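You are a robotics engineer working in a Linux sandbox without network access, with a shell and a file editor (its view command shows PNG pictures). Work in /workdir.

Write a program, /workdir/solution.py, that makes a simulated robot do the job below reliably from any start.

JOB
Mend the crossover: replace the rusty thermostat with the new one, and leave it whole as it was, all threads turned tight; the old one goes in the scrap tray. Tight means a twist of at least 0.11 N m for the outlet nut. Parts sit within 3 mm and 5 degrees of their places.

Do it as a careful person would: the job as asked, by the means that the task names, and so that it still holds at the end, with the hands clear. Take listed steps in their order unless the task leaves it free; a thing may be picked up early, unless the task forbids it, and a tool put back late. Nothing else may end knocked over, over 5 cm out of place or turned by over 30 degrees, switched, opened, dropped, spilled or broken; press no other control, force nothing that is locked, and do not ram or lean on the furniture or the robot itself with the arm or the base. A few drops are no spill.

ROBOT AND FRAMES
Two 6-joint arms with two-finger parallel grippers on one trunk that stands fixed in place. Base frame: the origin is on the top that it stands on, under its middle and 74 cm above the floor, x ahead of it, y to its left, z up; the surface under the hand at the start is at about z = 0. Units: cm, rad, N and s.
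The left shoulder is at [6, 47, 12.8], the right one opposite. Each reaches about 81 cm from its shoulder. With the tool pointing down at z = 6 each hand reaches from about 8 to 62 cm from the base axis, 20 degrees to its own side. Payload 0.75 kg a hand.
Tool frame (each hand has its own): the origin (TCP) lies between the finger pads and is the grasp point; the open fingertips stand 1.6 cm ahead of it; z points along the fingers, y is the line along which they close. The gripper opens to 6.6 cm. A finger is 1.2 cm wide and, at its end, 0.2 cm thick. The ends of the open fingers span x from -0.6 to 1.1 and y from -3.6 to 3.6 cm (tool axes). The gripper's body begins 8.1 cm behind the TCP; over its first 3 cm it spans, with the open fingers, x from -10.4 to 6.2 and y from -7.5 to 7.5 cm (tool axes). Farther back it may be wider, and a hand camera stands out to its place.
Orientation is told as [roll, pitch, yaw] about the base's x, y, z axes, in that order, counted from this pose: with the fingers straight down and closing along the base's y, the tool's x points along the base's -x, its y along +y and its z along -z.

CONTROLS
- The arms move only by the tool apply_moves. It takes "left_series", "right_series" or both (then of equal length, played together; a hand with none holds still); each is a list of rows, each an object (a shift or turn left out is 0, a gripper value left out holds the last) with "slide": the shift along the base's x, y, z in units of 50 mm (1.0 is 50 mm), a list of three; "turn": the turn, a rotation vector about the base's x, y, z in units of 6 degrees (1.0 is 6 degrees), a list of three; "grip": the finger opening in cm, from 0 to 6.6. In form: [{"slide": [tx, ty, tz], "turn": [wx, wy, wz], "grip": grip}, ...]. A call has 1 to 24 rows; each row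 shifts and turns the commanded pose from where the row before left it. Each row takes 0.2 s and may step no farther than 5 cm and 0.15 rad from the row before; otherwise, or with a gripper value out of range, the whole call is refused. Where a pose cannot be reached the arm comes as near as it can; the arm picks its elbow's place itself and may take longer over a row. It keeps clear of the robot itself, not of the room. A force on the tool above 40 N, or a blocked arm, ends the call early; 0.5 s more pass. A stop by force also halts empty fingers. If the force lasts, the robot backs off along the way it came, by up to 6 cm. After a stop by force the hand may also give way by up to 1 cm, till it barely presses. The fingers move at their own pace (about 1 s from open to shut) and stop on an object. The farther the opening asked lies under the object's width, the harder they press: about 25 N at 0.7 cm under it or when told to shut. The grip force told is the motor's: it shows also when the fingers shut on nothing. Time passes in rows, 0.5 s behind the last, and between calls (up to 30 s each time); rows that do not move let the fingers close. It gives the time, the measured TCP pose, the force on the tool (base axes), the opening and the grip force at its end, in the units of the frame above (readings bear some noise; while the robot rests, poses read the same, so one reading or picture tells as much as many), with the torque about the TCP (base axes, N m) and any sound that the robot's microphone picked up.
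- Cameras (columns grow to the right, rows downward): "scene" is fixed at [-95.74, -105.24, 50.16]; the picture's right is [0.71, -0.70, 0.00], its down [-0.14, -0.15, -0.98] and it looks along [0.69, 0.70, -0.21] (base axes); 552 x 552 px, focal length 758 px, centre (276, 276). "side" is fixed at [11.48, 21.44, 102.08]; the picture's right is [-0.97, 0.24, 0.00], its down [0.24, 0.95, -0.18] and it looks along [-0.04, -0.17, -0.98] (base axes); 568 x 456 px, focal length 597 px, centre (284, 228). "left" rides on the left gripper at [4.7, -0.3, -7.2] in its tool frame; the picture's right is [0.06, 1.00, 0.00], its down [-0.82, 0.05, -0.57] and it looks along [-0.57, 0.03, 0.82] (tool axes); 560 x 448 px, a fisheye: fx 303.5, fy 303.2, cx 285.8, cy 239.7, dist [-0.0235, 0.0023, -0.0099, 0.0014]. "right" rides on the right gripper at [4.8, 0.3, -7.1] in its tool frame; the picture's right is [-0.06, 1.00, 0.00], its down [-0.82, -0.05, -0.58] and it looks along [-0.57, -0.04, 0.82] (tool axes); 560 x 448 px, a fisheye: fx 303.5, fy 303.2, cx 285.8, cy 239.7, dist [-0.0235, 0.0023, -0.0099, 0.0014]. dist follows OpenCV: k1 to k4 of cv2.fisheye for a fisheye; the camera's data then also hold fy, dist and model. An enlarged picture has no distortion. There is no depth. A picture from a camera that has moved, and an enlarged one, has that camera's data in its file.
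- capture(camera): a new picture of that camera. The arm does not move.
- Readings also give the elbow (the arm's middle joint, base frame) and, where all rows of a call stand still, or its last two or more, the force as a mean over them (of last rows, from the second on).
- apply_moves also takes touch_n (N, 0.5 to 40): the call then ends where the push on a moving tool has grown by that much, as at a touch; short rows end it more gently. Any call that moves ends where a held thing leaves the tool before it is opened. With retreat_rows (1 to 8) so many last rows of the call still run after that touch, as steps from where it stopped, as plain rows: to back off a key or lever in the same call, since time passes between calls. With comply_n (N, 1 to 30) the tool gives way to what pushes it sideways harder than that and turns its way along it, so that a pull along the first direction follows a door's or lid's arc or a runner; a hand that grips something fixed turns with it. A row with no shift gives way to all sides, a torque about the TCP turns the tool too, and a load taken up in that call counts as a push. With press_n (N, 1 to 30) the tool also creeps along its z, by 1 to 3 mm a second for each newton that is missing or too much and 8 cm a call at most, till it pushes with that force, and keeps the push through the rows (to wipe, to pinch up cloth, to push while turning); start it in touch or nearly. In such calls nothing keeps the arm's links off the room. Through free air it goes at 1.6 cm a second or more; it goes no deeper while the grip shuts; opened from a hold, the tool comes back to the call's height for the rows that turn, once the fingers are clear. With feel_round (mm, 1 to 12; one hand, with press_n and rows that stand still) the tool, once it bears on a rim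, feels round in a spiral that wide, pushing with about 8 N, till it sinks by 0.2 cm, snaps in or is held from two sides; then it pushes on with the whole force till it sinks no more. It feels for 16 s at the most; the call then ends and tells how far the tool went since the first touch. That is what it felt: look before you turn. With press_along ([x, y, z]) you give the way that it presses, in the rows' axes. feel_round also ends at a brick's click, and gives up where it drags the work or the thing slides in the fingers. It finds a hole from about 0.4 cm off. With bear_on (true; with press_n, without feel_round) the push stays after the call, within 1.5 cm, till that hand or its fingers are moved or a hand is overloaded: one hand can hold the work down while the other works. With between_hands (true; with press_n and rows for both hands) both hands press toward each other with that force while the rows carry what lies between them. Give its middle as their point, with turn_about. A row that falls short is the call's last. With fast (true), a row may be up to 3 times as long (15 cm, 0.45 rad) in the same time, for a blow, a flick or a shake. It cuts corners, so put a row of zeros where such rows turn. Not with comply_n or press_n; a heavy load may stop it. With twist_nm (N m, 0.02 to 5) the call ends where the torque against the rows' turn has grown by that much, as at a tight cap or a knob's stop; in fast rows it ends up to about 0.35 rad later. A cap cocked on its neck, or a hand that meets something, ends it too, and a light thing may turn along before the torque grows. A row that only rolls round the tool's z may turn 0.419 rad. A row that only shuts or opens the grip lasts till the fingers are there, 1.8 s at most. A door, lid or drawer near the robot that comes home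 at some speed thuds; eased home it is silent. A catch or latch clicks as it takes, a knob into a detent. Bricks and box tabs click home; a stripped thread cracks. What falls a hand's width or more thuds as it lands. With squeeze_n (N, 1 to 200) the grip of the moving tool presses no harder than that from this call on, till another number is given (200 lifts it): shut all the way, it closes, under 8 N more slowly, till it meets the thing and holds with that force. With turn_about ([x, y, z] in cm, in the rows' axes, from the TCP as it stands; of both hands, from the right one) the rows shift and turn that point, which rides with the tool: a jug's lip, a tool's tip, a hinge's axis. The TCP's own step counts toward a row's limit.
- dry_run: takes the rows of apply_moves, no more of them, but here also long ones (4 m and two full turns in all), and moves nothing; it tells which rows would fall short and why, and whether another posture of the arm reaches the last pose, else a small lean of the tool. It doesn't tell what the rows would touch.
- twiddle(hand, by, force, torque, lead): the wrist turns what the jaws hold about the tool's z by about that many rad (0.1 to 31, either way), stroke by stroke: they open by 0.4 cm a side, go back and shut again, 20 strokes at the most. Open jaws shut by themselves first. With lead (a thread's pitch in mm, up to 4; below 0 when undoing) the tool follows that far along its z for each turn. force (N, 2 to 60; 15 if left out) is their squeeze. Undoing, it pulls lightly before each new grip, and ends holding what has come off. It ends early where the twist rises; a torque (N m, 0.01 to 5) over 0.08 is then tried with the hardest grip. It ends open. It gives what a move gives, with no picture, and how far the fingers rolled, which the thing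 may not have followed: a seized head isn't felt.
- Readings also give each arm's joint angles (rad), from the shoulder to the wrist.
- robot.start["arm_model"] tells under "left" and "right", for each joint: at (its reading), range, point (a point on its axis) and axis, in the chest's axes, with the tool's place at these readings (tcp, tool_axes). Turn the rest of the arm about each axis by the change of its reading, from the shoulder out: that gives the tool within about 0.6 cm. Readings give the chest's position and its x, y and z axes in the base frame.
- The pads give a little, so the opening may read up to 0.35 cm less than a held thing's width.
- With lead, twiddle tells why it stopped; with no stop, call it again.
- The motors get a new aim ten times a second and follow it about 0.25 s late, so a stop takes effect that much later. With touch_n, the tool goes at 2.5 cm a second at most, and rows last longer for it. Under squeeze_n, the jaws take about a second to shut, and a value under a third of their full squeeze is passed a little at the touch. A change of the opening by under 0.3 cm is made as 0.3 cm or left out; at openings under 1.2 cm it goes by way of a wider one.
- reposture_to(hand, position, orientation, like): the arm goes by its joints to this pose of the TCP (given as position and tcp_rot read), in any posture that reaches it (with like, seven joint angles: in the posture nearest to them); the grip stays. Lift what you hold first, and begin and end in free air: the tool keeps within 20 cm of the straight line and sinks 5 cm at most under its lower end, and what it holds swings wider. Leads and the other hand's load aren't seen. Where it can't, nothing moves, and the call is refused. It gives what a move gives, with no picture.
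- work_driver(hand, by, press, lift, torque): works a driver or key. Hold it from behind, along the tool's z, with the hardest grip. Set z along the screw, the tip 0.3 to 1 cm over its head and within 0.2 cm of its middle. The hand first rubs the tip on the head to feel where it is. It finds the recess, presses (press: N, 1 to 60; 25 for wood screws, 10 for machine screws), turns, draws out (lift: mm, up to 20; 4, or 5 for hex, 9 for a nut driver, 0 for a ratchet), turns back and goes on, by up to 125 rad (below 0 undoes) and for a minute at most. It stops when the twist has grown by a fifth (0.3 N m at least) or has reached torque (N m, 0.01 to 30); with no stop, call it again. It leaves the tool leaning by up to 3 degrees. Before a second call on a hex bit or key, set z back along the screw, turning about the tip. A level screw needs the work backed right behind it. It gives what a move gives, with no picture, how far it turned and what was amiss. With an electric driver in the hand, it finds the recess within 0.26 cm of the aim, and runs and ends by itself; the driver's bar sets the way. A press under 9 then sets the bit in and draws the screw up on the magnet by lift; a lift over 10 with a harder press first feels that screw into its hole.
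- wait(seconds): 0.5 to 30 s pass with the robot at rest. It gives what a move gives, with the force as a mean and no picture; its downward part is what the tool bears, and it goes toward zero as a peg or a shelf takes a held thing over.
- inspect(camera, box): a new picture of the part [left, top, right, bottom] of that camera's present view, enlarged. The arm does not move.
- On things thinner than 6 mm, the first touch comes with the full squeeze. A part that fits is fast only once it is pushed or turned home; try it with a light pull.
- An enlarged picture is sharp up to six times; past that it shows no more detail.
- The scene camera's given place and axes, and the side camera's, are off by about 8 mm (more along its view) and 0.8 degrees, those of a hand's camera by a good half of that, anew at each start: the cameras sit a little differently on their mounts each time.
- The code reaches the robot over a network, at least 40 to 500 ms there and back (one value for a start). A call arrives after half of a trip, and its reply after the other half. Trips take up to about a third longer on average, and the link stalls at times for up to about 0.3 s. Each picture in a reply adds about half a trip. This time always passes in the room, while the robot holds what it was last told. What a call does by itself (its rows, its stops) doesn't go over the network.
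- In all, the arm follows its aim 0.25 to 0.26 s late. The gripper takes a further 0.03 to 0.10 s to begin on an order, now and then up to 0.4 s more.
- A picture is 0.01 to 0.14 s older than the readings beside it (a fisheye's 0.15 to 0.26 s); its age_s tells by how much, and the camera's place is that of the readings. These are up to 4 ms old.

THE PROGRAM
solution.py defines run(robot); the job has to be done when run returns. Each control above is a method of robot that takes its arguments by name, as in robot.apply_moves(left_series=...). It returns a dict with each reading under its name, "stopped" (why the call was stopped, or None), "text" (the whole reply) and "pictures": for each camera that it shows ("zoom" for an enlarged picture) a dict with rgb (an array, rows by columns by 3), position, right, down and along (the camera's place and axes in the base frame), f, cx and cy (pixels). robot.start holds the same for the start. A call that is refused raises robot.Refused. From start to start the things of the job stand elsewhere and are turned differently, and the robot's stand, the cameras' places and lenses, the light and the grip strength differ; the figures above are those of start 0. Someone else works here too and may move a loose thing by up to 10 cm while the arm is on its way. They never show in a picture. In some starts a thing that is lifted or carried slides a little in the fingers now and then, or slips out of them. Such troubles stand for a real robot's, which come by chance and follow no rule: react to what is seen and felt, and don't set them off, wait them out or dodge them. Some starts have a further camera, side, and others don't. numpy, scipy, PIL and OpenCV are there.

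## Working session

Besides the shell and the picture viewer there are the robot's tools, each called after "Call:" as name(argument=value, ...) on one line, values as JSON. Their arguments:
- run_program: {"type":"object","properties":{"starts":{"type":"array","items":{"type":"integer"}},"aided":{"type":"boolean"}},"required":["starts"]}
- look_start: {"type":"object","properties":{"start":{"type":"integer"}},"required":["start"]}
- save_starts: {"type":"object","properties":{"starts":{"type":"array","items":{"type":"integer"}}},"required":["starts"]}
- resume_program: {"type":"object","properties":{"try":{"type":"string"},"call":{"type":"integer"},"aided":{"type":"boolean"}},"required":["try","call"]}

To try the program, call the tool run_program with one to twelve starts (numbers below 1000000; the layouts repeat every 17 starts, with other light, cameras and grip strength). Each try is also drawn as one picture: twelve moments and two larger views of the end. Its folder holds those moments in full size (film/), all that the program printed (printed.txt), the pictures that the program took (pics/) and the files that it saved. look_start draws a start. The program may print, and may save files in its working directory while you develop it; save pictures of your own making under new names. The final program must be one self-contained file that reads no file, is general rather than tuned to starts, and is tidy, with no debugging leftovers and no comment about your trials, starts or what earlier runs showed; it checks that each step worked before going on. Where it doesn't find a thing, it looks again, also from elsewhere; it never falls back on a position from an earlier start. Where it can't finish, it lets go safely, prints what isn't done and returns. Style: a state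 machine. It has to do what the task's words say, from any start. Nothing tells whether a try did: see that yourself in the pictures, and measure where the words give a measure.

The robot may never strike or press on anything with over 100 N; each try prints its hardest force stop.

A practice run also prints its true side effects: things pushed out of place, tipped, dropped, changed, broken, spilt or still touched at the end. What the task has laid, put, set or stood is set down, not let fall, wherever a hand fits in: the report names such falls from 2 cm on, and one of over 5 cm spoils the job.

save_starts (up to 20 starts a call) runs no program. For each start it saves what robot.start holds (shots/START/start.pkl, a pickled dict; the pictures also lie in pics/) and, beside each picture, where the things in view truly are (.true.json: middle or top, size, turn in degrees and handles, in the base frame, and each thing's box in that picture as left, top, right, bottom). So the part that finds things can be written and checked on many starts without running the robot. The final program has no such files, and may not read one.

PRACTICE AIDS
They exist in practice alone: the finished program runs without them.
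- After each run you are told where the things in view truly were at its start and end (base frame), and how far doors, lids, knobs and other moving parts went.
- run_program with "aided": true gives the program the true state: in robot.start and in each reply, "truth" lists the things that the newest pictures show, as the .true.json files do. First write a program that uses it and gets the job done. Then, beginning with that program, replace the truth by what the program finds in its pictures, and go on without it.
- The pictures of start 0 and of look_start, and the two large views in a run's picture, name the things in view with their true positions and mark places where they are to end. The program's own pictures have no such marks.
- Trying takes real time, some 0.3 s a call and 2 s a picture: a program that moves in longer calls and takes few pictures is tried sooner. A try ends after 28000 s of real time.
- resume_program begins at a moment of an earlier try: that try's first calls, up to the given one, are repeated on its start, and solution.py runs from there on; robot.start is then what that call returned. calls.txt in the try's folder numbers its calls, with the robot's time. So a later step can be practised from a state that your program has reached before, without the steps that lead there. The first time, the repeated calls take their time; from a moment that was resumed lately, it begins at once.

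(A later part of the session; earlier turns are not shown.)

```bash
cd /workdir; wc -l src/*; cat src/header.txt; cat src/a_geom.py
```

```text
  195 src/a_geom.py
   83 src/b_parts.py
  329 src/c_vision.py
  331 src/d_arm.py
  239 src/e_bench.py
  155 src/f_plan.py
  419 src/g_job.py
    6 src/header.txt
 1757 total
"""Replaces the rusty thermostat of a coolant crossover.

The nuts, the outlet and the seal ring come off and are set on bare bench, the rusty thermostat goes in the scrap
tray, and the new one, the ring, the outlet and the nuts go back on. Everything is found by fitting the parts'
shapes to pictures from the hands' cameras. Lengths are in cm.
"""
import time
from collections import Counter
from dataclasses import dataclass
from functools import lru_cache

import cv2
import numpy as np
from scipy.spatial import ConvexHull
from scipy.spatial.transform import Rotation

X, Y, Z = np.eye(3)
DEG = np.pi / 180


# ---------------------------------------------------------------- poses (4 x 4, cm)

def unit(v):
    v = np.asarray(v, float)
    return v / np.maximum(np.linalg.norm(v, axis=-1, keepdims=True), 1e-12)


def norm(v):
    return float(np.linalg.norm(v))


def rot(vector):
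    return Rotation.from_rotvec(np.array(vector, float)).as_matrix()


def rotvec(matrix):
    return Rotation.from_matrix(matrix[:3, :3]).as_rotvec()


def pose(p=(0, 0, 0), R=np.eye(3)):
    T = np.eye(4)
    T[:3, :3], T[:3, 3] = R, p
    return T


def inv(T):
    return pose(-T[:3, :3].T @ T[:3, 3], T[:3, :3].T)


def apply(T, points):
    return np.asarray(points, float) @ T[:3, :3].T + T[:3, 3]


def nudged(T, step):
    """T shifted by step[:3] and turned about its own origin by step[3:], in the outer frame's axes."""
    return pose(T[:3, 3] + step[:3], rot(step[3:]) @ T[:3, :3])


def between(A, B):
    """The step that takes A to B."""
    return np.r_[B[:3, 3] - A[:3, 3], rotvec(B[:3, :3] @ A[:3, :3].T)]


def raised(T, dz):
    return pose(T[:3, 3] + dz * Z, T[:3, :3])


def spin(angle):
    return pose(R=rot(Z * angle))


def heading(T):
    return float(np.arctan2(T[1, 0], T[0, 0]))


def tilt(T):
    return float(np.arccos(np.clip(T[2, 2], -1, 1)))


def wrap(angle, period=2 * np.pi):
    return (angle + period / 2) % period - period / 2


# ---------------------------------------------------------------- shapes

def circle(r, z, x=0.0, y=0.0, n=32):
    a = np.arange(n) * 2 * np.pi / n
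    r *= 1 + (np.pi / n) ** 2 / 3 * (n > 8)
    return np.c_[x + r * np.cos(a), y + r * np.sin(a), np.full(n, float(z))]


def lathe(profile, x=0.0, y=0.0, n=32):
    return np.vstack([circle(r, z, x, y, n) for r, z in profile])


def box(xs, ys, zs):
    return np.array([[x, y, z] for x in xs for y in ys for z in zs], float)


class Solid:
    """A convex piece of a part.

    Its outline, and with creases its sharp edges too, show as clearly as shown says (0 to 1).
    A hollow one doesn't hide what lies within it.
    """

    def __init__(self, points, stuff, creases=False, shown=1.0, hollow=False):
        self.points, self.stuff, self.shown, self.hollow = np.asarray(points, float), stuff, shown, hollow
        hull = ConvexHull(self.points)
        self.planes = np.unique(hull.equations.round(5), axis=0)
        self.middle = (self.points.min(0) + self.points.max(0)) / 2
        self.radius = np.linalg.norm(self.points - self.middle, axis=1).max()
        face, k = np.nonzero(hull.neighbors > np.arange(len(hull.simplices))[:, None])
        n1, n2 = hull.equations[face, :3], hull.equations[hull.neighbors[face, k], :3]
        bend = (n1 * n2).sum(1)
        real = bend < 0.99999
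        self.ends = np.c_[hull.simplices[face, (k + 1) % 3], hull.simplices[face, (k + 2) % 3]][real]
        self.n1, self.n2, self.sharp = n1[real], n2[real], (bend[real] < 0.8) & creases
        self.wired = {}

    def wires(self, step):
        """Points along all its edges."""
        if step not in self.wired:
            lines = [np.linspace(a, b, int(norm(a - b) / step) + 2)[1:-1] for a, b in self.points[self.ends]]
            self.wired[step] = np.vstack([self.points] + lines)
        return self.wired[step]

    def core(self, step, share):
        """Points inside it: its edges, shrunk to that share of their size."""
        return self.middle + share * (self.wires(step) - self.middle)

    def edges(self, eye):
        """Ends of the edges seen from eye, the way outward from each, and whether it is an outline."""
        to_eye = eye - self.points[self.ends[:, 0]]
        front1, front2 = (self.n1 * to_eye).sum(1) > 0, (self.n2 * to_eye).sum(1) > 0
        outline = front1 != front2
        keep = outline | (self.sharp & front1)
        ends = self.ends[keep]
        return ends, self.points[ends[:, 0]] - self.points.mean(0), outline[keep]

    def hides(self, eye, points, margin=-0.02):
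        rays = points - eye
        hidden = np.zeros(len(points), bool)
        near = np.linalg.norm(np.cross(unit(rays), self.middle - eye), axis=1) < self.radius + max(margin, 0)
        if near.any():
            rate = rays[near] @ self.planes[:, :3].T
            rate[np.abs(rate) < 1e-9] = 1e-9
            t = (margin - self.planes[:, 3] - self.planes[:, :3] @ eye) / rate
            enters, leaves = np.where(rate < 0, t, 0).max(1).clip(0), np.where(rate > 0, t, 2).min(1)
            hidden[near] = (enters < np.minimum(leaves, 1)) & ~(self.hollow & (leaves > 1))
        return hidden


class Rim:
    """A closed line on a part's surface, such as the mouth of a hole; it is seen from the side that it faces."""
    shown = 1.0

    def __init__(self, points, stuff=None, facing=Z):
        self.points, self.stuff, self.facing = np.asarray(points, float), stuff, np.asarray(facing, float)

    def edges(self, eye):
        i = np.arange(len(self.points))
        i = i[unit(eye - self.points) @ self.facing > 0.15]
        return np.c_[i, (i + 1) % len(self.points)], self.points.mean(0) - self.points[i], np.ones(len(i), bool)


def solids(shape):
    return [piece for piece in shape if isinstance(piece, Solid)]


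def corners(shape):
    return np.vstack([solid.points for solid in solids(shape)])


def scattered(points, count):
    """So many of the points, as far from each other as can be."""
    chosen, gap = [], np.linalg.norm(points - points.mean(0), axis=1) + 1e3
    for _ in range(count):
        chosen.append(points[gap.argmax()])
        gap = np.minimum(gap, np.linalg.norm(points - chosen[-1], axis=1))
    return np.array(chosen)


def rests(shape):
    """The ways, in its own frame, that can point down when a part lies still; its foot comes first."""
    hull = ConvexHull(corners(shape))
    middle = np.average([solid.middle for solid in solids(shape)], 0, [ConvexHull(solid.points).volume for solid in solids(shape)])
    ways, heights = hull.equations[:, :3], -hull.equations @ np.r_[middle, 1]
    found = [-Z]
    for k in np.argsort(heights):
        if heights[k] < heights[ways @ ways[k] > np.cos(14 * DEG)].min() + 0.02 and max(found @ ways[k]) < np.cos(40 * DEG):
            leaning = unit(ways[k] + 0.2 * np.cross(ways[k], unit(box((-1, 0, 1), (-1, 0, 1), (-1, 1)))))
            if ((hull.points - middle) @ leaning.T).max(0).min() > heights[k] - 0.02:
                found.append(ways[k])
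    return found


def laid(shape, T, down):
    """The part tipped from the pose T till that way points down, and laid on the bench at the origin."""
    R = Rotation.align_vectors(-Z, T[:3, :3] @ down)[0].as_matrix() @ T[:3, :3]
    return pose(-Z * (corners(shape) @ R[2]).min(), R)
```

```bash
cd /workdir; cat src/b_parts.py; cat src/c_vision.py
```

```text
# ---------------------------------------------------------------- the parts
# The work frame lies on the bench under the bore: x runs through the studs, y the way the spout leans.

STUD_X, STUD_Z, FACE_Z, SEAT_Z = 5.6, 9.23, 7.0, 8.3
HERE = np.eye(4)


def flange(bottom, top):
    return np.vstack([lathe([(r, bottom), (r, top - 0.08), (r - 0.08, top)], x, 0, n)
                      for r, x, n in ((3.49, 0, 48), (1.19, STUD_X, 24), (1.19, -STUD_X, 24))])


def crossover_shape():
    def bolt(x, y, z):
        return Solid(lathe([(0.48, z), (0.48, z + 0.25), (0.39, z + 0.32)], x, y, 16), "metal")

    shape = [Solid(box((-16, 16), (-5, 6.97), (0, 1.0)), "wood"),
             Solid(lathe([(2.72, 1), (2.72, 5.79)]), "metal"), Solid(flange(5.8, FACE_Z), "metal", hollow=True),
             Rim(circle(2.75, FACE_Z + 0.01))]
    for side in (-1, 1):
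        foot = [lathe([(1.39, 1), (1.39, 2.06)], side * x, y, 24) for x in (11.46, 13.38) for y in (-1.2, 3.98)]
        section = circle(1.55, 0, n=24)[:, [2, 0, 1]]
        shape += [Solid(np.vstack(foot), "metal"),
                  Solid(lathe([(2.09, 2), (2.09, 4.5), (1.5, 5.35)], side * 12.41, 1.4), "metal"),
                  Solid(np.vstack([section + [0, 0.12, 3.74], section + [side * 12.41, 1.4, 3.91]]), "metal", shown=0),
                  Solid(lathe([(0.375, FACE_Z), (0.375, 9.03), (0.28, STUD_Z)], side * STUD_X, 0, 16), "black"),
                  bolt(side * 6.91, -3.86, 1.02), bolt(side * 6.91, 5.82, 1.02),
                  bolt(side * 12.42, -1.52, 2.06), bolt(side * 12.42, 4.47, 2.06)]
    return shape


SPOUT = pose((0, 0.04, 3.085), rot(-X * 0.619))
CROSSOVER = crossover_shape()
OUTLET = [Solid(flange(0, 1.28), "black"),
          Solid(lathe([(2.45, 1.2), (2.45, 3.19), (2.28, 3.7), (1.9, 4.25)]), "black"),
          Solid(apply(SPOUT, lathe([(1.64, 0), (1.64, 5.66)])), "black"),
          Solid(apply(SPOUT, lathe([(1.71, 5.13), (1.71, 5.33)])), "black"),
          Rim(circle(0.49, 1.28, STUD_X, n=16)), Rim(circle(0.49, 1.28, -STUD_X, n=16))]
NUT = [Solid(lathe([(0.845, 0), (0.845, 0.13)]), "brass"),
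       Solid(lathe([(0.765, 0.08), (0.765, 1.1)], n=6), "brass", creases=True), Rim(circle(0.395, 1.1), "brass")]
RING = [Solid(lathe([(2.66, 0), (2.66, 1.0)], n=40), "red"), Rim(circle(2.13, 1.0), "red"), Rim(circle(2.13, 0), "red", -Z)]
TRAY = [Solid(np.vstack([lathe([(1.2, 0), (1.2, 3.4)], x, y, 16) for x in (-6.3, 6.3) for y in (-5.3, 5.3)]), "red", hollow=True)]
HOLDER = [Solid(box((-4, 4), (-4, 4), (0, 3.2)), "wood", creases=True)]
LEAFLET = [Solid(np.vstack([box((-21, 21), (-9.65, -9.4), [0]), box((-21, 21), (-3.75, -3.5), [10])]), "paper"),
           Solid(np.vstack([box((-21.1, 21.1), (-4.3, 8.4), [9.3]), box((-21.1, 21.1), [6], [26.5])]), "paper", shown=0),
           Solid(np.vstack([box((-20.8, 20.8), (-9.3, 9.65), [0]), box((-20.8, 20.8), (-3.5, 8.4), [10])]), "paper", shown=0)]
WHOLE = CROSSOVER + [Solid(solid.points + FACE_Z * Z, solid.stuff) for solid in solids(OUTLET)]


def thermostat_shape(stuff, relief):
    bridge = np.vstack([box((-x, x), (-0.6, 0.6), [z]) for x, z in ((1.5, 3.1), (1.3, 4.4), (0.8, 4.8))])
    return [Solid(lathe([(2.7, 2.5), (2.7, 2.65)], n=40), stuff), Solid(bridge, stuff, creases=True, shown=relief),
            Solid(lathe([(1.8, 2.65), (1.7, 3.1)]), stuff, creases=True, shown=relief),
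            Solid(lathe([(0.75, 0), (1.4, 0.3), (1.4, 0.5)]), None),
            Solid(lathe([(1.42, 0.45), (1.42, 2.5)], n=16), stuff, shown=0)]


RUSTY, SHINY = thermostat_shape("rust", 0.3), thermostat_shape("metal", 1.0)


def finger_shape(side):
    def section(z, grown=0.0):
        up = (TIP_Z - z) / 5.225
        return box((TIP_X - 0.5 - 1.87 * up - grown, TIP_X + 0.5 + 1.01 * up + grown),
                   side * np.array([0.527 * up - 0.008 - grown, 0.165 + 2.396 * up + grown]), [z])

    return [Solid(np.vstack([section(TIP_Z), section(-2.6)]), "black"),
            Solid(np.vstack([section(-2.4, 0.05), section(-4.6, 0.6), section(-4.6, 0.6) - 3.5 * Z]), "black", shown=0)]


TIP_X, TIP_Z = 0.35, 1.6
FINGERS = {side: finger_shape(side) for side in (-1, 1)}
HAND_BODY = np.vstack([box(np.linspace(-2.5, 2.5, 4), np.linspace(-7.5, 7.5, 10), (-8.1, -11)),
                       box((3, 4.7, 6.3), (-1.6, 0, 1.6), (-6.4, -8.2, -10)),
                       box(np.linspace(-10.6, -4, 5), (-2.2, 0, 2.2), (-9.5, -12.2, -15)),
                       lathe([(4.5, z) for z in (-13, -17, -21)], n=12)])
MAST = [Solid(lathe([(5, 0), (5, 4.05)]), "metal", creases=True), Solid(lathe([(3.4, 4), (3.4, 10)]), "black", shown=0),
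        Solid(np.vstack([circle(1.65, 10, -0.2), circle(1.65, 50, -12.3)]), "black")]
TRUNK = [Solid(np.vstack([circle(2.2, 10, 0.4), circle(2.2, 50, -12)]), "black")] + [
    Solid(points + [6, y, 0], "black") for y in (-47, 47)
    for points in (box((-24, 12), (-12, 12), (0, 1)), lathe([(11, 0), (11, 3)]), lathe([(7.5, 0), (7.5, 19)]))]


# ---------------------------------------------------------------- pictures

def ramp(value, zero, one):
    return np.clip((value - zero) / (one - zero), 0, 1)


class View:
    """One picture from a hand's fisheye camera: its lens, and how much each pixel looks like each kind of stuff."""

    def __init__(self, picture, neutral):
        self.rgb = np.asarray(picture["rgb"], np.float32)
        self.size = np.array(self.rgb.shape[1::-1])
        self.focal, self.dist = np.array([picture["f"], picture["fy"]], float), picture["dist"]
        self.centre = np.array([picture["cx"], picture["cy"]]) - 0.5
        self.sharp = cv2.GaussianBlur(self.rgb, (0, 0), 0.8)
        self.stuff = self.classify(cv2.GaussianBlur(self.rgb, (0, 0), 1.0), self.cast(neutral))

    def cast(self, neutral):
        """The colour cast, from points in the camera's frame at which it sees something without colour."""
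        pixels = self.project(neutral)
        columns, rows = pixels[self.holds(pixels)].round().astype(int).T
        colours = np.log(cv2.blur(self.rgb, (5, 5))[rows, columns] + 8)
        return np.median(colours - colours.mean(1, keepdims=True), 0)

    @staticmethod
    def classify(rgb, cast):
        r, g, b = (np.log(rgb + 8) - cast).transpose(2, 0, 1)
        bright = rgb.max(2)
        grey = ramp(np.abs(b - r), 0.3, 0.16)
        return {None: np.zeros_like(r),
                "bench": ramp(b - r, 0.15, 0.32),
                "wood": ramp(r - b, 0.08, 0.26) * ramp(g - b, 0.75, 0.55) * ramp(r - g, 0.5, 0.35),
                "brass": ramp(g - b, 0.35, 0.7) * ramp(r - g, 0.62, 0.47),
                "red": ramp(r - g, 0.3, 0.55) * ramp((r - g) - (g - b), 0.1, 0.3),
                "rust": ramp(r - g, 0.24, 0.34) * ramp((r - g) - (g - b), 0.0, 0.1) * ramp((r - g) - (g - b), 0.48, 0.32),
                "black": ramp(bright, 135, 85) * ramp(np.abs(r - b), 0.45, 0.28),
                "metal": ramp(bright, 60, 110) * grey,
                "paper": ramp(bright, 80, 120) * ramp(b - r, 0.3, 0.15) * ramp(r - b, 0.45, 0.3)}

    def bent(self, angle):
        return 1 + sum(k * angle ** (2 * i + 2) for i, k in enumerate(self.dist))

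    def project(self, points):
        """Pixels of points given in the camera's frame."""
        aside = np.linalg.norm(points[:, :2], axis=1) + 1e-9
        angle = np.arctan2(aside, points[:, 2])
        return points[:, :2] * (angle * self.bent(np.minimum(angle, 1.1)) / aside)[:, None] * self.focal + self.centre

    def holds(self, pixels):
        inside = ((pixels > 5) & (pixels < self.size - 6)).all(1)
        return inside & (np.linalg.norm((pixels - self.centre) / self.focal, axis=1) < 0.99)

    @lru_cache(maxsize=24)
    def layers(self, stuff, scale):
        """Colour and likeness to the stuff, blurred over scale pixels."""
        stack = np.dstack([self.sharp, self.stuff[stuff]]).astype(np.float32)
        return cv2.GaussianBlur(stack, (0, 0), 0.7 * scale) if scale > 1 else stack

    def read(self, stuff, scale, pixels):
        pixels = pixels.astype(np.float32)
        return cv2.remap(self.layers(stuff, scale), pixels[..., 0], pixels[..., 1], cv2.INTER_LINEAR,
                         borderMode=cv2.BORDER_REPLICATE)


# ---------------------------------------------------------------- fitting shapes to pictures

def hidden(blockers, points):
    """Which points of the camera's frame lie behind blockers: (shape, pose in that frame, margin)."""
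    covered = np.zeros(len(points), bool)
    for shape, T, margin in blockers:
        back = inv(T)
        local = apply(back, points)
        for solid in solids(shape):
            covered |= solid.hides(back[:3, 3], local, margin)
    return covered


class Marks:
    """Points along the edges that a picture should show, with their normals and how they move with the unknowns."""

    def __init__(self, sight, x, count):
        self.view = view = sight.view
        T = sight.place(x)
        runs, stuffs = [], []
        for shape, at in sight.parts:
            eye = inv(T @ at)[:3, 3]
            for solid in shape:
                if solid.shown:
                    ends, outward, outline = solid.edges(eye)
                    runs.append(np.c_[apply(at, solid.points[ends[:, 0]]), apply(at, solid.points[ends[:, 1]]),
                                      outward @ at[:3, :3].T, np.full(len(ends), solid.shown)])
                    stuffs += [solid.stuff if edge else None for edge in outline]
        runs = np.vstack(runs)
        length = view.focal[0] * np.linalg.norm(unit(apply(T, runs[:, :3])) - unit(apply(T, runs[:, 3:6])), axis=1)
        total = np.cumsum(length)
        along = np.arange(1.0, total[-1], max(2.0, total[-1] / (3 * count)))
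        i = np.searchsorted(total, along)
        tangent = runs[i, 3:6] - runs[i, :3]
        points = runs[i, 3:6] - tangent * ((total[i] - along) / length[i])[:, None]
        seen = apply(T, points)
        keep = np.nonzero(view.holds(view.project(seen)) & (seen[:, 2] > 1))[0]
        own = [(shape, T @ at, -0.02) for shape, at in sight.parts]
        keep = keep[~hidden(own + list(sight.blockers), seen[keep])]
        self.length = len(keep) * total[-1] / max(len(along), 1)
        if len(keep) > count:
            keep = keep[np.linspace(0, len(keep) - 1, count).astype(int)]
        i, points, tangent = i[keep], points[keep], tangent[keep]
        self.weight = runs[i, 9]
        self.pixels = view.project(seen[keep])
        self.tangent = unit(view.project(apply(T, points + 0.01 * unit(tangent))) - self.pixels)
        self.normal = self.tangent[:, ::-1] * [-1, 1]
        outward = view.project(apply(T, points + 0.01 * unit(runs[i, 6:9]))) - self.pixels
        self.normal *= np.where((self.normal * outward).sum(1) < 0, -1, 1)[:, None]
        self.motion = np.stack([view.project(apply(sight.place(x + 1e-3 * e), points)) - self.pixels
                                for e in np.eye(len(x))], 2) / 1e-3
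        self.across = np.einsum("nd,ndk->nk", self.normal, self.motion)
        names = [stuffs[k] for k in i]
        self.groups = {name: np.array([n == name for n in names]) for name in dict.fromkeys(names)}

    def likeness(self, steps, scale):
        """For each trial step of the unknowns, summed over the marks: how well the picture bears them out."""
        total = np.zeros(len(steps))
        for stuff, group in self.groups.items():
            at = self.pixels[group] + np.einsum("ndk,mk->mnd", self.motion[group], steps, optimize=True)
            out = self.normal[group] * (scale + 0.5)
            change = self.view.read(stuff, scale, at - out) - self.view.read(stuff, scale, at + out)
            contrast = np.abs(change[..., :3]).sum(2)
            total += (contrast / (contrast + 60) + change[..., 3]) @ self.weight[group]
        return total

    def edges(self, reach):
        """How far along its normal each mark finds its edge, and how clear that edge is (0 to 1)."""
        offsets = np.arange(-reach - 2, reach + 2.1, 0.5)
        found, clear = np.zeros((2, len(self.pixels)))
        for stuff, group in self.groups.items():
            line = self.pixels[group, None] + self.normal[group, None] * offsets[:, None]
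            profile = sum(self.view.read(stuff, 1, line + aside * self.tangent[group, None]) for aside in (-1.5, 0, 1.5)) / 3
            slope = np.linalg.norm(profile[:, 4:, :3] - profile[:, :-4, :3], axis=2) / 2
            before, here, after = slope[:, 1:-3], slope[:, 2:-2], slope[:, 3:-1]
            leaves = np.clip(0.3 + profile[:, :-8, 3] - profile[:, 8:, 3], 0.1, 1)
            worth = (here > before) * (here >= after) * np.sqrt(np.maximum(here - 2.5, 0)) * leaves
            worth = worth * np.exp(-2 * (offsets[4:-4] / reach) ** 2)
            best = np.arange(len(worth)), worth.argmax(1)
            curve = np.minimum(before[best] - 2 * here[best] + after[best], -1e-6)
            found[group] = offsets[4:-4][best[1]] + np.clip(0.25 * (before[best] - after[best]) / curve, -0.5, 0.5)
            clear[group] = (worth[best] > 0) * ramp(here[best], 2.5, 8)
        return found, clear


class Sight:
    """Parts, each (shape, pose), riding on a frame that place(x) sets before the camera of a view."""

    def __init__(self, view, parts, place, blockers=()):
        self.view, self.parts, self.place, self.blockers = view, parts, place, blockers


class Fit:
    """Finds the unknowns x, each expected to be about 0 +- 1, for which the sights match their pictures."""

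    def __init__(self, sights, unknowns, seed=0):
        self.sights, self.x = sights, np.zeros(unknowns)
        self.random = np.random.default_rng(seed)
        self.spread, self.match, self.likeness, self.length = np.eye(unknowns), 0.0, 0.0, 0.0

    def worth(self):
        return self.match + 0.5 * self.likeness

    def evidence(self):
        return self.length * (self.match - 0.35)

    def found(self, expected=False):
        """Whether the part is there. Where it is expected, less will do."""
        allowance = 0.12 * expected
        return self.match > 0.5 - allowance and self.worth() > 0.88 - allowance and self.length > 50

    def marks(self, count):
        every = [Marks(sight, self.x, max(count // len(self.sights), 40)) for sight in self.sights]
        return [marks for marks in every if len(marks.pixels)]

    def seek(self, trials=500):
        """A random search that narrows down on ever sharper pictures."""
        root = 1.3 * np.eye(len(self.x))
        for _ in range(8):
            every = self.marks(160)
            if not every:
                break
            across = np.vstack([marks.across for marks in every])
            blur = np.sqrt(((across @ root) ** 2).sum(1).mean())
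            if blur < 1.5:
                break
            scale = int(2 ** np.clip(np.round(np.log2(blur / 4)), 0, 3))
            steps = self.random.standard_normal((trials, len(self.x))) @ root.T
            steps[0] = 0
            worth = sum(marks.likeness(steps, scale) for marks in every) / sum(marks.weight.sum() for marks in every)
            elite = steps[np.argsort(0.004 * ((self.x + steps) ** 2).sum(1) - worth)[:trials // 25]]
            self.x = self.x + elite[0]
            scatter = elite - elite.mean(0)
            root = np.linalg.cholesky(0.7 * scatter.T @ scatter / len(elite) + 0.06 * root @ root.T)
        return self

    def polish(self, reaches=(6, 4, 2.5, 2), count=500):
        """Robust least squares on the distances to the nearest edges."""
        for reach in reaches:
            every = self.marks(count)
            if not every:
                return self
            across = np.vstack([marks.across for marks in every])
            found, clear = np.hstack([marks.edges(reach) for marks in every])
            step = np.zeros(len(self.x))
            for tolerance in np.maximum(reach * np.array([0.5, 0.35, 0.25, 0.25]), 0.7):
                weight = clear / (1 + ((found - across @ step) / tolerance) ** 2) ** 2
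                sureness = across.T @ (across * weight[:, None]) + np.eye(len(step))
                step = np.linalg.solve(sureness, across.T @ (weight * found) - self.x)
            self.x = self.x + step
        self.spread = np.linalg.inv(sureness)
        weights = np.concatenate([marks.weight for marks in every])
        self.match = float(np.average(clear * ramp(np.abs(found - across @ step), 1.6, 0.8), weights=weights))
        self.likeness = float(sum(marks.likeness(step[None], 2)[0] for marks in every) / weights.sum())
        self.length = sum(marks.length for marks in every)
        return self


class Shot:
    """A view with its camera's pose in the work frame, and the fingers that stand before it."""

    def __init__(self, view, camera, fingers):
        self.view, self.camera, self.fingers = view, camera, fingers

    def blockers(self, parts):
        return self.fingers + [(shape, inv(self.camera) @ at, -0.05) for shape, at in parts]

    def pixels(self, points):
        return self.view.project(apply(inv(self.camera), points))

    def distance(self, points):
        """How far off the points are, counted the farther the fewer of them it shows."""
        seen = apply(inv(self.camera), points)
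        shown = self.view.holds(self.view.project(seen)) & ~hidden(self.fingers, seen)
        return norm(seen.mean(0)) / (shown.mean() + 0.01)

    def bare(self, parts):
        """A mask of the picture that leaves out the fingers and these parts."""
        view = self.view
        mask = view.holds(np.indices(view.size).T.reshape(-1, 2)).reshape(view.size[::-1]).astype(np.uint8)
        for shape, T, _ in self.blockers(parts):
            for solid in solids(shape):
                points = apply(T, solid.wires(1.0))
                points = points[unit(points)[:, 2] > 0.2]
                if len(points):
                    cv2.fillConvexPoly(mask, cv2.convexHull(view.project(points).round().astype(np.int32)), 0)
        return cv2.erode(mask, np.ones((5, 5))).astype(np.float32)


def measure(shape, guess, slack, shots, others=(), seeds=2):
    """Fits a part near a guess of its pose, which is off by about slack. The fit's pose tells where it is."""
    middle = pose(corners(shape).mean(0))

    def place(x):
        return nudged(guess @ middle, np.multiply(slack, x)) @ inv(middle)

    sights = [Sight(shot.view, [(shape, HERE)], lambda x, back=inv(shot.camera): back @ place(x), shot.blockers(others))
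              for shot in shots]
    fits = [Fit(sights, 6).polish()] + [Fit(sights, 6, seed).seek().polish() for seed in range(seeds)]
    best = max(fits, key=Fit.worth)
    best.pose = place(best.x)
    return best


# ---------------------------------------------------------------- searching the bench

class Chart:
    """What some shots show over a square of the bench, leaving out the parts that are known already."""

    def __init__(self, shots, known, middle, half, step):
        self.shots, self.masks, self.step = shots, [shot.bare(known) for shot in shots], step
        ticks = np.arange(-half, half + step / 2, step)
        self.grid = np.stack(np.meshgrid(ticks + middle[0], ticks + middle[1], 0, indexing="ij"), -1)[:, :, 0]
        self.levels = {}

    def level(self, stuff, z):
        """How much the points at height z look like the stuff, and in how many shots they show."""
        if (stuff, z) not in self.levels:
            total = 0
            for shot, mask in zip(self.shots, self.masks):
                pixels = shot.pixels(self.grid.reshape(-1, 3) + z * Z).reshape(len(self.grid), -1, 2).astype(np.float32)
                total += cv2.remap(np.dstack([mask * shot.view.stuff[stuff], mask]), pixels, None, cv2.INTER_LINEAR)
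            self.levels[stuff, z] = total[..., 0] / (total[..., 1] + 0.2), total[..., 1]
        return self.levels[stuff, z]

    def mean(self, stuff, points):
        """For each place on the chart: how much these points, counted from there, look like the stuff."""
        total = 0
        for x, y, z in np.round(points / self.step):
            level = self.level(stuff, z * self.step)[0]
            total += cv2.warpAffine(level, np.array([[1, 0, -y], [0, 1, -x]]), level.shape, flags=cv2.INTER_NEAREST)
        return total / len(points)

    def scores(self, shape, lies):
        """How well the part, lying in each of these ways, has its own stuff inside and the bench around it."""
        probes = {}
        for solid in solids(shape):
            if solid.shown and solid.stuff:
                probes.setdefault(solid.stuff, []).append(solid.core(self.step, 0.85))
        probes = {stuff: scattered(np.vstack(points), 24) for stuff, points in probes.items()}
        wires = np.vstack([solid.wires(self.step) for solid in solids(shape) if solid.shown])
        for T in lies:
            inside = np.prod([self.mean(stuff, apply(T, points)) for stuff, points in probes.items()], 0) ** (1 / len(probes))
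            points = apply(T, wires)
            sides = ConvexHull(points[:, :2]).equations
            outside = points[:, :2] @ sides[:, :2].T + sides[:, 2]
            points[:, :2] += sides[outside.argmax(1), :2] * (self.step + 0.03 * np.ptp(points[:, :2]))
            around = scattered(points[outside.max(1) > -0.1], 20)
            grounds = {"bench", "wood"} if shape[0].stuff == "metal" else {"bench", "wood", "metal", "black", "red"} - {shape[0].stuff}
            ground = np.minimum(sum(self.mean(stuff, around) * (1 if stuff == "bench" else 0.6) for stuff in grounds), 1)
            yield inside * (0.5 + 1.5 * ground - 0.5 * self.mean(shape[0].stuff, around))

    def places(self, shape, lies, count, possible=1.0):
        """The likeliest places of a part that lies in one of these ways, each with the poses that it may have there."""
        lies = [pose(-apply(T, shape[0].middle) * [1, 1, 0]) @ T for T in lies]
        scores = np.array(list(self.scores(shape, lies)), np.float32) * possible
        best = scores.max(0)
        for _ in range(count):
            i, j = np.unravel_index(best.argmax(), best.shape)
            if best[i, j] < 0.2:
                return
            yield [pose(self.grid[i, j]) @ lies[k] for k in np.argsort(-scores[:, i, j])[:20] if scores[k, i, j] > 0.65 * best[i, j]]
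            best[np.linalg.norm(self.grid - self.grid[i, j], axis=2) < 6 * self.step] = 0
```

```bash
cd /workdir; cat src/d_arm.py
```

```text
# ---------------------------------------------------------------- one arm and its camera

JOINTS = [0, 1, 3, 4, 5, 6]
DOWN = np.diag([-1.0, 1.0, -1.0])
TIP = pose((0, 0, TIP_Z))
OPEN = 6.6


class Trouble(Exception):
    """A step did not work; the state machine looks again and decides how to go on."""


def hand_at(tip, yaw, pitch=0.0):
    """The tool pose whose axis passes the fingertips at tip; its camera looks along yaw, and down by pitch more."""
    return pose(tip, rot(Z * yaw) @ rot(Y * pitch) @ DOWN) @ inv(TIP)


def fingers(width):
    return [(FINGERS[side], pose((0, side * width / 2, 0))) for side in (-1, 1)]


def tip_of(T):
    return apply(T, TIP[:3, 3])


def told_pose(picture):
    axes = np.c_[picture["right"], picture["down"], picture["along"]]
    return pose(picture["position"], Rotation.from_matrix(axes).as_matrix())


class Arm:
    """Moves a hand in the work frame.

    The joints read wrongly by degrees and stick by friction. A Kalman filter, fed by sights of the crossover,
    learns where the hand truly is; its state is the work's place (6), the joints' offsets (6), their sag (6)
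    and what their coarse readings leave out (6). Each joint's aim is led by its friction.
    """

    def __init__(self, robot, name):
        self.robot, self.name = robot, name
        self.side = 1 if name == "left" else -1
        model = robot.start["arm_model"][name]
        chest = pose(robot.start["chest position"], np.array(robot.start["chest axes"]).T)
        self.zero, self.limits = np.array(model["at"])[JOINTS], np.array(model["range"])[JOINTS]
        self.axes = unit(np.array(model["axis"])[JOINTS] @ chest[:3, :3].T)
        self.pivots = apply(chest, np.array(model["point"])[JOINTS])
        self.flange = chest @ pose(model["tcp"], Rotation.from_matrix(np.array(model["tool_axes"]).T).as_matrix())
        self.work, self.oriented = HERE, False
        self.shut, self.held_width, self.idle_torques = False, 0.0, [0.1]
        self.errors = np.zeros(24)
        self.doubt = np.diag(np.r_[2, 2, 0.6, 0.003, 0.003, 0.06, 0.02, 0.02, 0.03, 0.04, 0.05, 0.06,
                                   [0.02] * 6, [5e-4] * 6] ** 2)
        self.note(robot.start)
        self.aim, self.anchored, self.rows = self.q, False, 0
        self.told_mount = inv(self.chain(self.q)[0]) @ told_pose(robot.start["pictures"][name])
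        self.mount = self.told_mount

    def note(self, reply):
        q = np.array(reply[self.name + "_joint angles"])[JOINTS]
        moved = np.abs(q - getattr(self, "q", q))
        for j in np.nonzero(moved > 0.0011)[0]:
            self.errors[18 + j] = self.doubt[18 + j] = self.doubt[:, 18 + j] = 0
            self.doubt[18 + j, 18 + j] = 5e-4 ** 2
            self.doubt[6 + j, 6 + j] += 0.002 ** 2 * moved[j]
        self.q = q
        self.width, self.squeeze = reply[self.name + "_grip_width"], reply[self.name + "_grasp_force"]
        self.torque = reply[self.name + "_ft_torque"][2]
        self.stopped = reply["stopped"]
        return reply

    # ---- kinematics

    def chain(self, q):
        """The tool's pose in the base frame and its Jacobian."""
        T, axes, pivots = np.eye(4), np.empty((6, 3)), np.empty((6, 3))
        for j, R in enumerate(rot(self.axes * (q - self.zero)[:, None])):
            axes[j], pivots[j] = T[:3, :3] @ self.axes[j], apply(T, self.pivots[j])
            T = T @ pose(self.pivots[j] - R @ self.pivots[j], R)
        T = T @ self.flange
        return T, np.r_[np.cross(axes, T[:3, 3] - pivots).T, axes.T]

    def true(self, q):
        """The tool's true pose in the work frame at these readings, its Jacobian, and the joints' loads."""
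        T, J = self.chain(q)
        load = -(J[2] + np.cross(J[3:].T, T[:3, :3] @ [-1, 0, -11])[:, 2]) / 40
        T, J = self.chain(q + self.errors[6:12] + self.errors[12:18] * load + self.errors[18:])
        base = self.base
        return base @ T, np.r_[base[:3, :3] @ J[:3], base[:3, :3] @ J[3:]], load

    @property
    def base(self):
        """The base frame in the work frame."""
        return nudged(HERE, self.errors[:6]) @ inv(self.work)

    @property
    def pose(self):
        return self.true(self.q)[0]

    def levers(self, point):
        """How a point that rides on the tool moves with each joint."""
        T, J, _ = self.true(self.q)
        return J[:3] + np.cross(J[3:].T, T[:3, :3] @ point).T

    def station(self, x, y, z, yaw, pitch):
        """A pose given for the left hand in the base frame."""
        return self.base @ hand_at((x, self.side * y, z), self.side * yaw * DEG, pitch * DEG)

    def solve(self, target, q=None):
        """The readings at which the tool is truly at target, or None."""
        if q is None:
            aim = inv(self.base) @ target
            swing = -self.side * np.arctan2(aim[1, 3] - self.pivots[0, 1], aim[0, 3] - self.pivots[0, 0])
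            q = np.array([swing, 0, 1.5, 0, 1.6, wrap(swing + self.side * heading(aim[:3, :3] @ DOWN))])
        for _ in range(40):
            T, J, _ = self.true(q)
            miss = between(T, target)
            if norm(miss * [1, 1, 1, 20, 20, 20]) < 2e-3:
                free = (q > self.limits[:, 0] + [0.05, 0.05, 0.3, 0.05, 0.05, 0.03]) & (q < self.limits[:, 1] - 0.03)
                return q if free.all() else None
            step = np.linalg.solve(J.T @ J + 1e-6 * np.eye(6), J.T @ miss)
            q = q + step * min(1, 0.4 / np.abs(step).max())
        return None

    # ---- moving

    def band(self, q):
        """How far each joint's aim leads its reading while that falls (first row) or rises (second row)."""
        reach = norm((self.chain(q)[0][:3, 3] - self.pivots[0])[:2])
        return DEG * np.array([[-0.28, -0.049 * reach, -1.0, -0.16, -0.13, -0.3],
                               [0.15, 0.8 - 0.018 * reach, 0.03, 0.22, 0.42, 0.25]])

    def anchor(self):
        """Gives the arm a known command: the pose at which it stands. Steps counted from there drift in time."""
        aim = self.q + self.band(self.q).mean(0)
        T = self.chain(aim)[0]
        self.note(self.robot.reposture_to(hand=self.name, position=T[:3, 3].tolist(), like=np.insert(aim, 2, 0).tolist(),
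                                          orientation=Rotation.from_matrix(T[:3, :3] @ DOWN).as_euler("xyz").tolist()))
        self.aim, self.anchored, self.rows = aim, True, 0

    def send(self, aims, grip=None, **options):
        """Plays joint aims, one for each row."""
        poses = [self.chain(q)[0] for q in [self.aim] + aims]
        steps = [between(a, b) for a, b in zip(poses, poses[1:])]
        rows = [{"slide": (s[:3] / 5).round(5).tolist(), "turn": (s[3:] / (6 * DEG)).round(5).tolist()} for s in steps]
        if grip is not None:
            rows[0]["grip"] = float(grip)
        for first in range(0, len(rows), 24):
            self.note(self.robot.apply_moves(**{self.name + "_series": rows[first:first + 24]}, **options))
            behind = np.abs(aims[:first + 24][-1] - self.q - self.band(self.q).mean(0)).max()
            if self.stopped or behind > 5 * DEG:
                self.aim, self.anchored = self.q, False
                raise Trouble(self.stopped or "the %s arm fell short" % self.name)
        self.aim, self.rows = aims[-1], self.rows + len(rows)

    def follow(self, path, pace=1.0, **options):
        """Takes the joints through the readings in path. Each gets its slack taken up first, and is eased at the end."""
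        if self.rows > 40:
            self.anchor()
        aims, here, way = [self.aim], self.q, np.zeros(6)

        def aim_at(q, way):
            low, high = self.band(q)
            aim = q + low + (high - low) * (way + 1) / 2
            turn, step = np.abs(aim - aims[-1]), between(self.chain(aims[-1])[0], self.chain(aim)[0])
            rows = max(norm(step[:3]) / (2.6 * pace), turn[:3].max() / 0.075, norm(step[3:]) / 0.14, 1)
            aims.extend(np.linspace(aims[-1], aim, int(np.ceil(rows)) + 1)[1:])

        for q in path:
            moves = np.abs(q - here) > 0.0012
            new_way = np.where(moves, np.sign(q - here), way)
            if (new_way != way)[1:3].any():
                aim_at(here, new_way)
            here, way = np.where(moves, q, here), new_way
            aim_at(here, way)
        aim_at(here, way)
        aim_at(here, 0)
        self.send(aims[1:], **options)

    def shift(self, joints, axes, point, goal, **options):
        """Takes a point that rides on the tool to goal along these axes, by these joints alone."""
        lever, turn = self.levers(point), np.zeros(6)
        turn[joints] = np.linalg.lstsq(lever[np.ix_(axes, joints)], (goal - apply(self.pose, point))[axes], rcond=0.05)[0]
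        low, high = self.band(self.q)
        start = np.where(np.abs(turn) > 0.0012, self.q + np.where(turn > 0, high, low), self.aim)
        end = np.where(np.abs(turn) > 0.0012, self.q + turn + (low + high) / 2, self.aim)
        rows = int(np.ceil(norm(lever @ turn) / 0.25)) + 1
        self.send(list(np.linspace(start, start + turn, rows)) + [start + turn] * 2 + [end], **options)

    def align(self, point, goal, within=0.05):
        """Brings a point on the tool to where it would sink right onto goal. The wrist does it, whose steps are the finest."""
        way = self.levers(point)[:, 1]
        goal = goal + way * (apply(self.pose, point) - goal)[2] / way[2]
        for _ in range(5):
            if norm((apply(self.pose, point) - goal)[:2]) < within:
                break
            self.shift([3 if abs(np.sin(self.q[4])) > 0.5 else 0, 4], [0, 1], point, goal)

    def sink(self, depth, **options):
        """A short way down, or up, with the shoulder alone, which leaves the hand's aim as it is."""
        self.shift([1], [2], TIP[:3, 3], tip_of(self.pose) - depth * Z, **options)

    def wiggle(self, radius, depth):
        """Circles with the wrist, widening and narrowing again, while the shoulder bears down as for so much depth."""
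        lever, middle = self.levers(TIP[:3, 3]), self.aim.copy()
        middle[1] = self.q[1] + self.band(self.q)[1, 1] - depth / lever[2, 1]
        aims = np.tile(middle, (24, 1))
        k = np.arange(24)
        loop = radius * np.interp(k, [0, 4, 15, 22], [0.3, 1, 1, 0]) * [np.cos(k * 0.8), np.sin(k * 0.8)]
        aims[:, 3:5] += np.linalg.solve(lever[:2, 3:5], loop).T
        self.send(list(aims))

    def ease(self, **options):
        """Stops pushing: every joint's aim goes to the middle of its slack."""
        self.send([self.q + self.band(self.q).mean(0)], **options)

    def roll(self, angle, step=0.4, **options):
        """Turns the hand about its own axis, to the left as seen from above."""
        turn = np.eye(6)[5] * self.side * angle
        self.send(list(np.linspace(self.aim, self.aim + turn, int(np.ceil(abs(angle) / step)) + 1)[1:]), **options)

    def twist(self, angle):
        """A small, exact roll."""
        self.follow([self.q + np.eye(6)[5] * self.side * angle])

    def move(self, *targets, pace=1.0, **options):
        """Straight lines through the targets."""
        path, q, here = [], self.q, self.pose
        for target in targets:
            step = between(here, target)
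            count = int(np.ceil(max(norm(step[:3]) / (2.3 * pace), norm(step[3:]) / 0.125, 1e-6)))
            for k in range(1, count + 1):
                q = self.solve(nudged(here, step * k / count), q)
                if q is None:
                    raise Trouble("a pose is out of the %s arm's reach" % self.name)
                path.append(q)
            here = target
        self.follow(path, pace, **options)

    def settle(self, target):
        """A short, slow move that ends with the fingertips right at their place."""
        self.move(target, pace=0.4)
        stuck = 0.0
        for _ in range(3):
            above = (tip_of(self.pose) - tip_of(target))[2]
            if abs(above) > 0.17:
                self.sink(above + stuck * np.sign(above))
                stuck = 0.15 if (tip_of(self.pose) - tip_of(target))[2] / above > 0.6 else 0.0
        self.align(TIP[:3, 3], tip_of(target), 0.09)

    def column(self, q, height):
        """The readings on the way straight up from q, till the tips are at that height; out of reach, the arm swings up."""
        path = [q]
        rise = height - tip_of(self.true(q)[0])[2]
        count = int(np.ceil(rise / 2.3)) if rise > 0.3 else 0
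        for _ in range(count):
            T, J, _ = self.true(path[-1])
            q = self.solve(raised(T, rise / count), path[-1])
            path.append(path[-1] + np.eye(6)[1] * rise / count / J[2, 1] if q is None else q)
        return path

    def grip(self, width, force=200):
        if self.shut or abs(width - self.width) > 0.25:
            self.shut = width == 0
            self.send([self.aim], grip=width, squeeze_n=force)

    def rest(self):
        self.note(self.robot.wait(seconds=0.5))

    # ---- seeing

    def look(self):
        """A picture from the hand's camera, once the arm has come to rest."""
        for _ in range(4):
            time.sleep(0.3)
            picture = self.robot.capture(camera=self.name)["pictures"][self.name]
            if norm((told_pose(picture) - self.chain(self.q)[0] @ self.told_mount)[:3, 3]) < 0.16:
                break
            self.rest()
        return View(picture, np.vstack([apply(T, shape[0].core(0.5, 0.7)) for shape, T, _ in self.blockers()]))

    def blockers(self):
        return [(shape, inv(self.mount) @ at, 0.06) for shape, at in fingers(self.width)]

    def shot(self, view):
        return Shot(view, self.pose @ self.mount, self.blockers())

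    def find_mount(self, view):
        """Where the camera sits, from the way it sees the hand's own fingers."""
        scale = np.repeat([0.4, 0.005], 3)
        sight = Sight(view, fingers(self.width), lambda x: inv(nudged(self.told_mount, scale * x)))
        fit = max((Fit([sight], 6, seed).seek().polish() for seed in range(3)), key=lambda f: f.match)
        self.mount = nudged(self.told_mount, scale * fit.x)
        return fit.match > 0.75

    def orient(self, view, others):
        """Looks for the crossover, with its outlet on, anywhere on the bench, and takes it as the work frame."""
        if not self.find_mount(view):
            return
        shot = self.shot(view)
        for guesses in Chart([shot], [], (20, 0), 40, 1).places(WHOLE, [spin(k * 10 * DEG) for k in range(36)], 3):
            guesses += [T @ pose(2 * Y) @ spin(np.pi) for T in guesses]
            fit = max((measure(WHOLE, T, [1.5, 1.5, 1, 0.05, 0.05, 0.08], [shot], seeds=1) for T in guesses), key=Fit.worth)
            if fit.match > 0.68 and fit.length > 700:
                self.work = pose(fit.pose[:3, 3] * [1, 1, 0]) @ spin(heading(fit.pose))
                self.oriented = self.locate(view, [(WHOLE, HERE)], others)
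                if self.oriented:
                    return
                self.work = HERE

    def locate(self, view, parts, others):
        """Fits the crossover and what sits on it to a view. Returns whether it was seen."""
        T, J, load = self.true(self.q)
        shift = np.eye(6)
        shift[:3, 3:] = np.cross(np.eye(3), T[:3, 3] - self.errors[:3]).T
        H = np.c_[shift, J, J * load, J]
        expected = H @ self.doubt @ H.T
        root = np.linalg.cholesky(expected + np.diag(np.repeat([0.15, 0.008], 3) ** 2))
        sight = Sight(view, parts, lambda x: inv(nudged(T, root @ x) @ self.mount), self.shot(view).blockers(others))
        for seed in range(3):
            fit = Fit([sight], 6, seed).seek().polish()
            if fit.match > 0.62 or fit.length < 300:
                break
        if fit.match <= 0.62 or fit.length < 300:
            return False
        noise = root @ fit.spread @ root.T + np.diag(np.repeat([0.01, 0.0008], 3) ** 2)
        gain = self.doubt @ H.T @ np.linalg.inv(expected + noise)
        self.errors = self.errors + gain @ (root @ fit.x)
        self.doubt = self.doubt - gain @ H @ self.doubt
        return True
```

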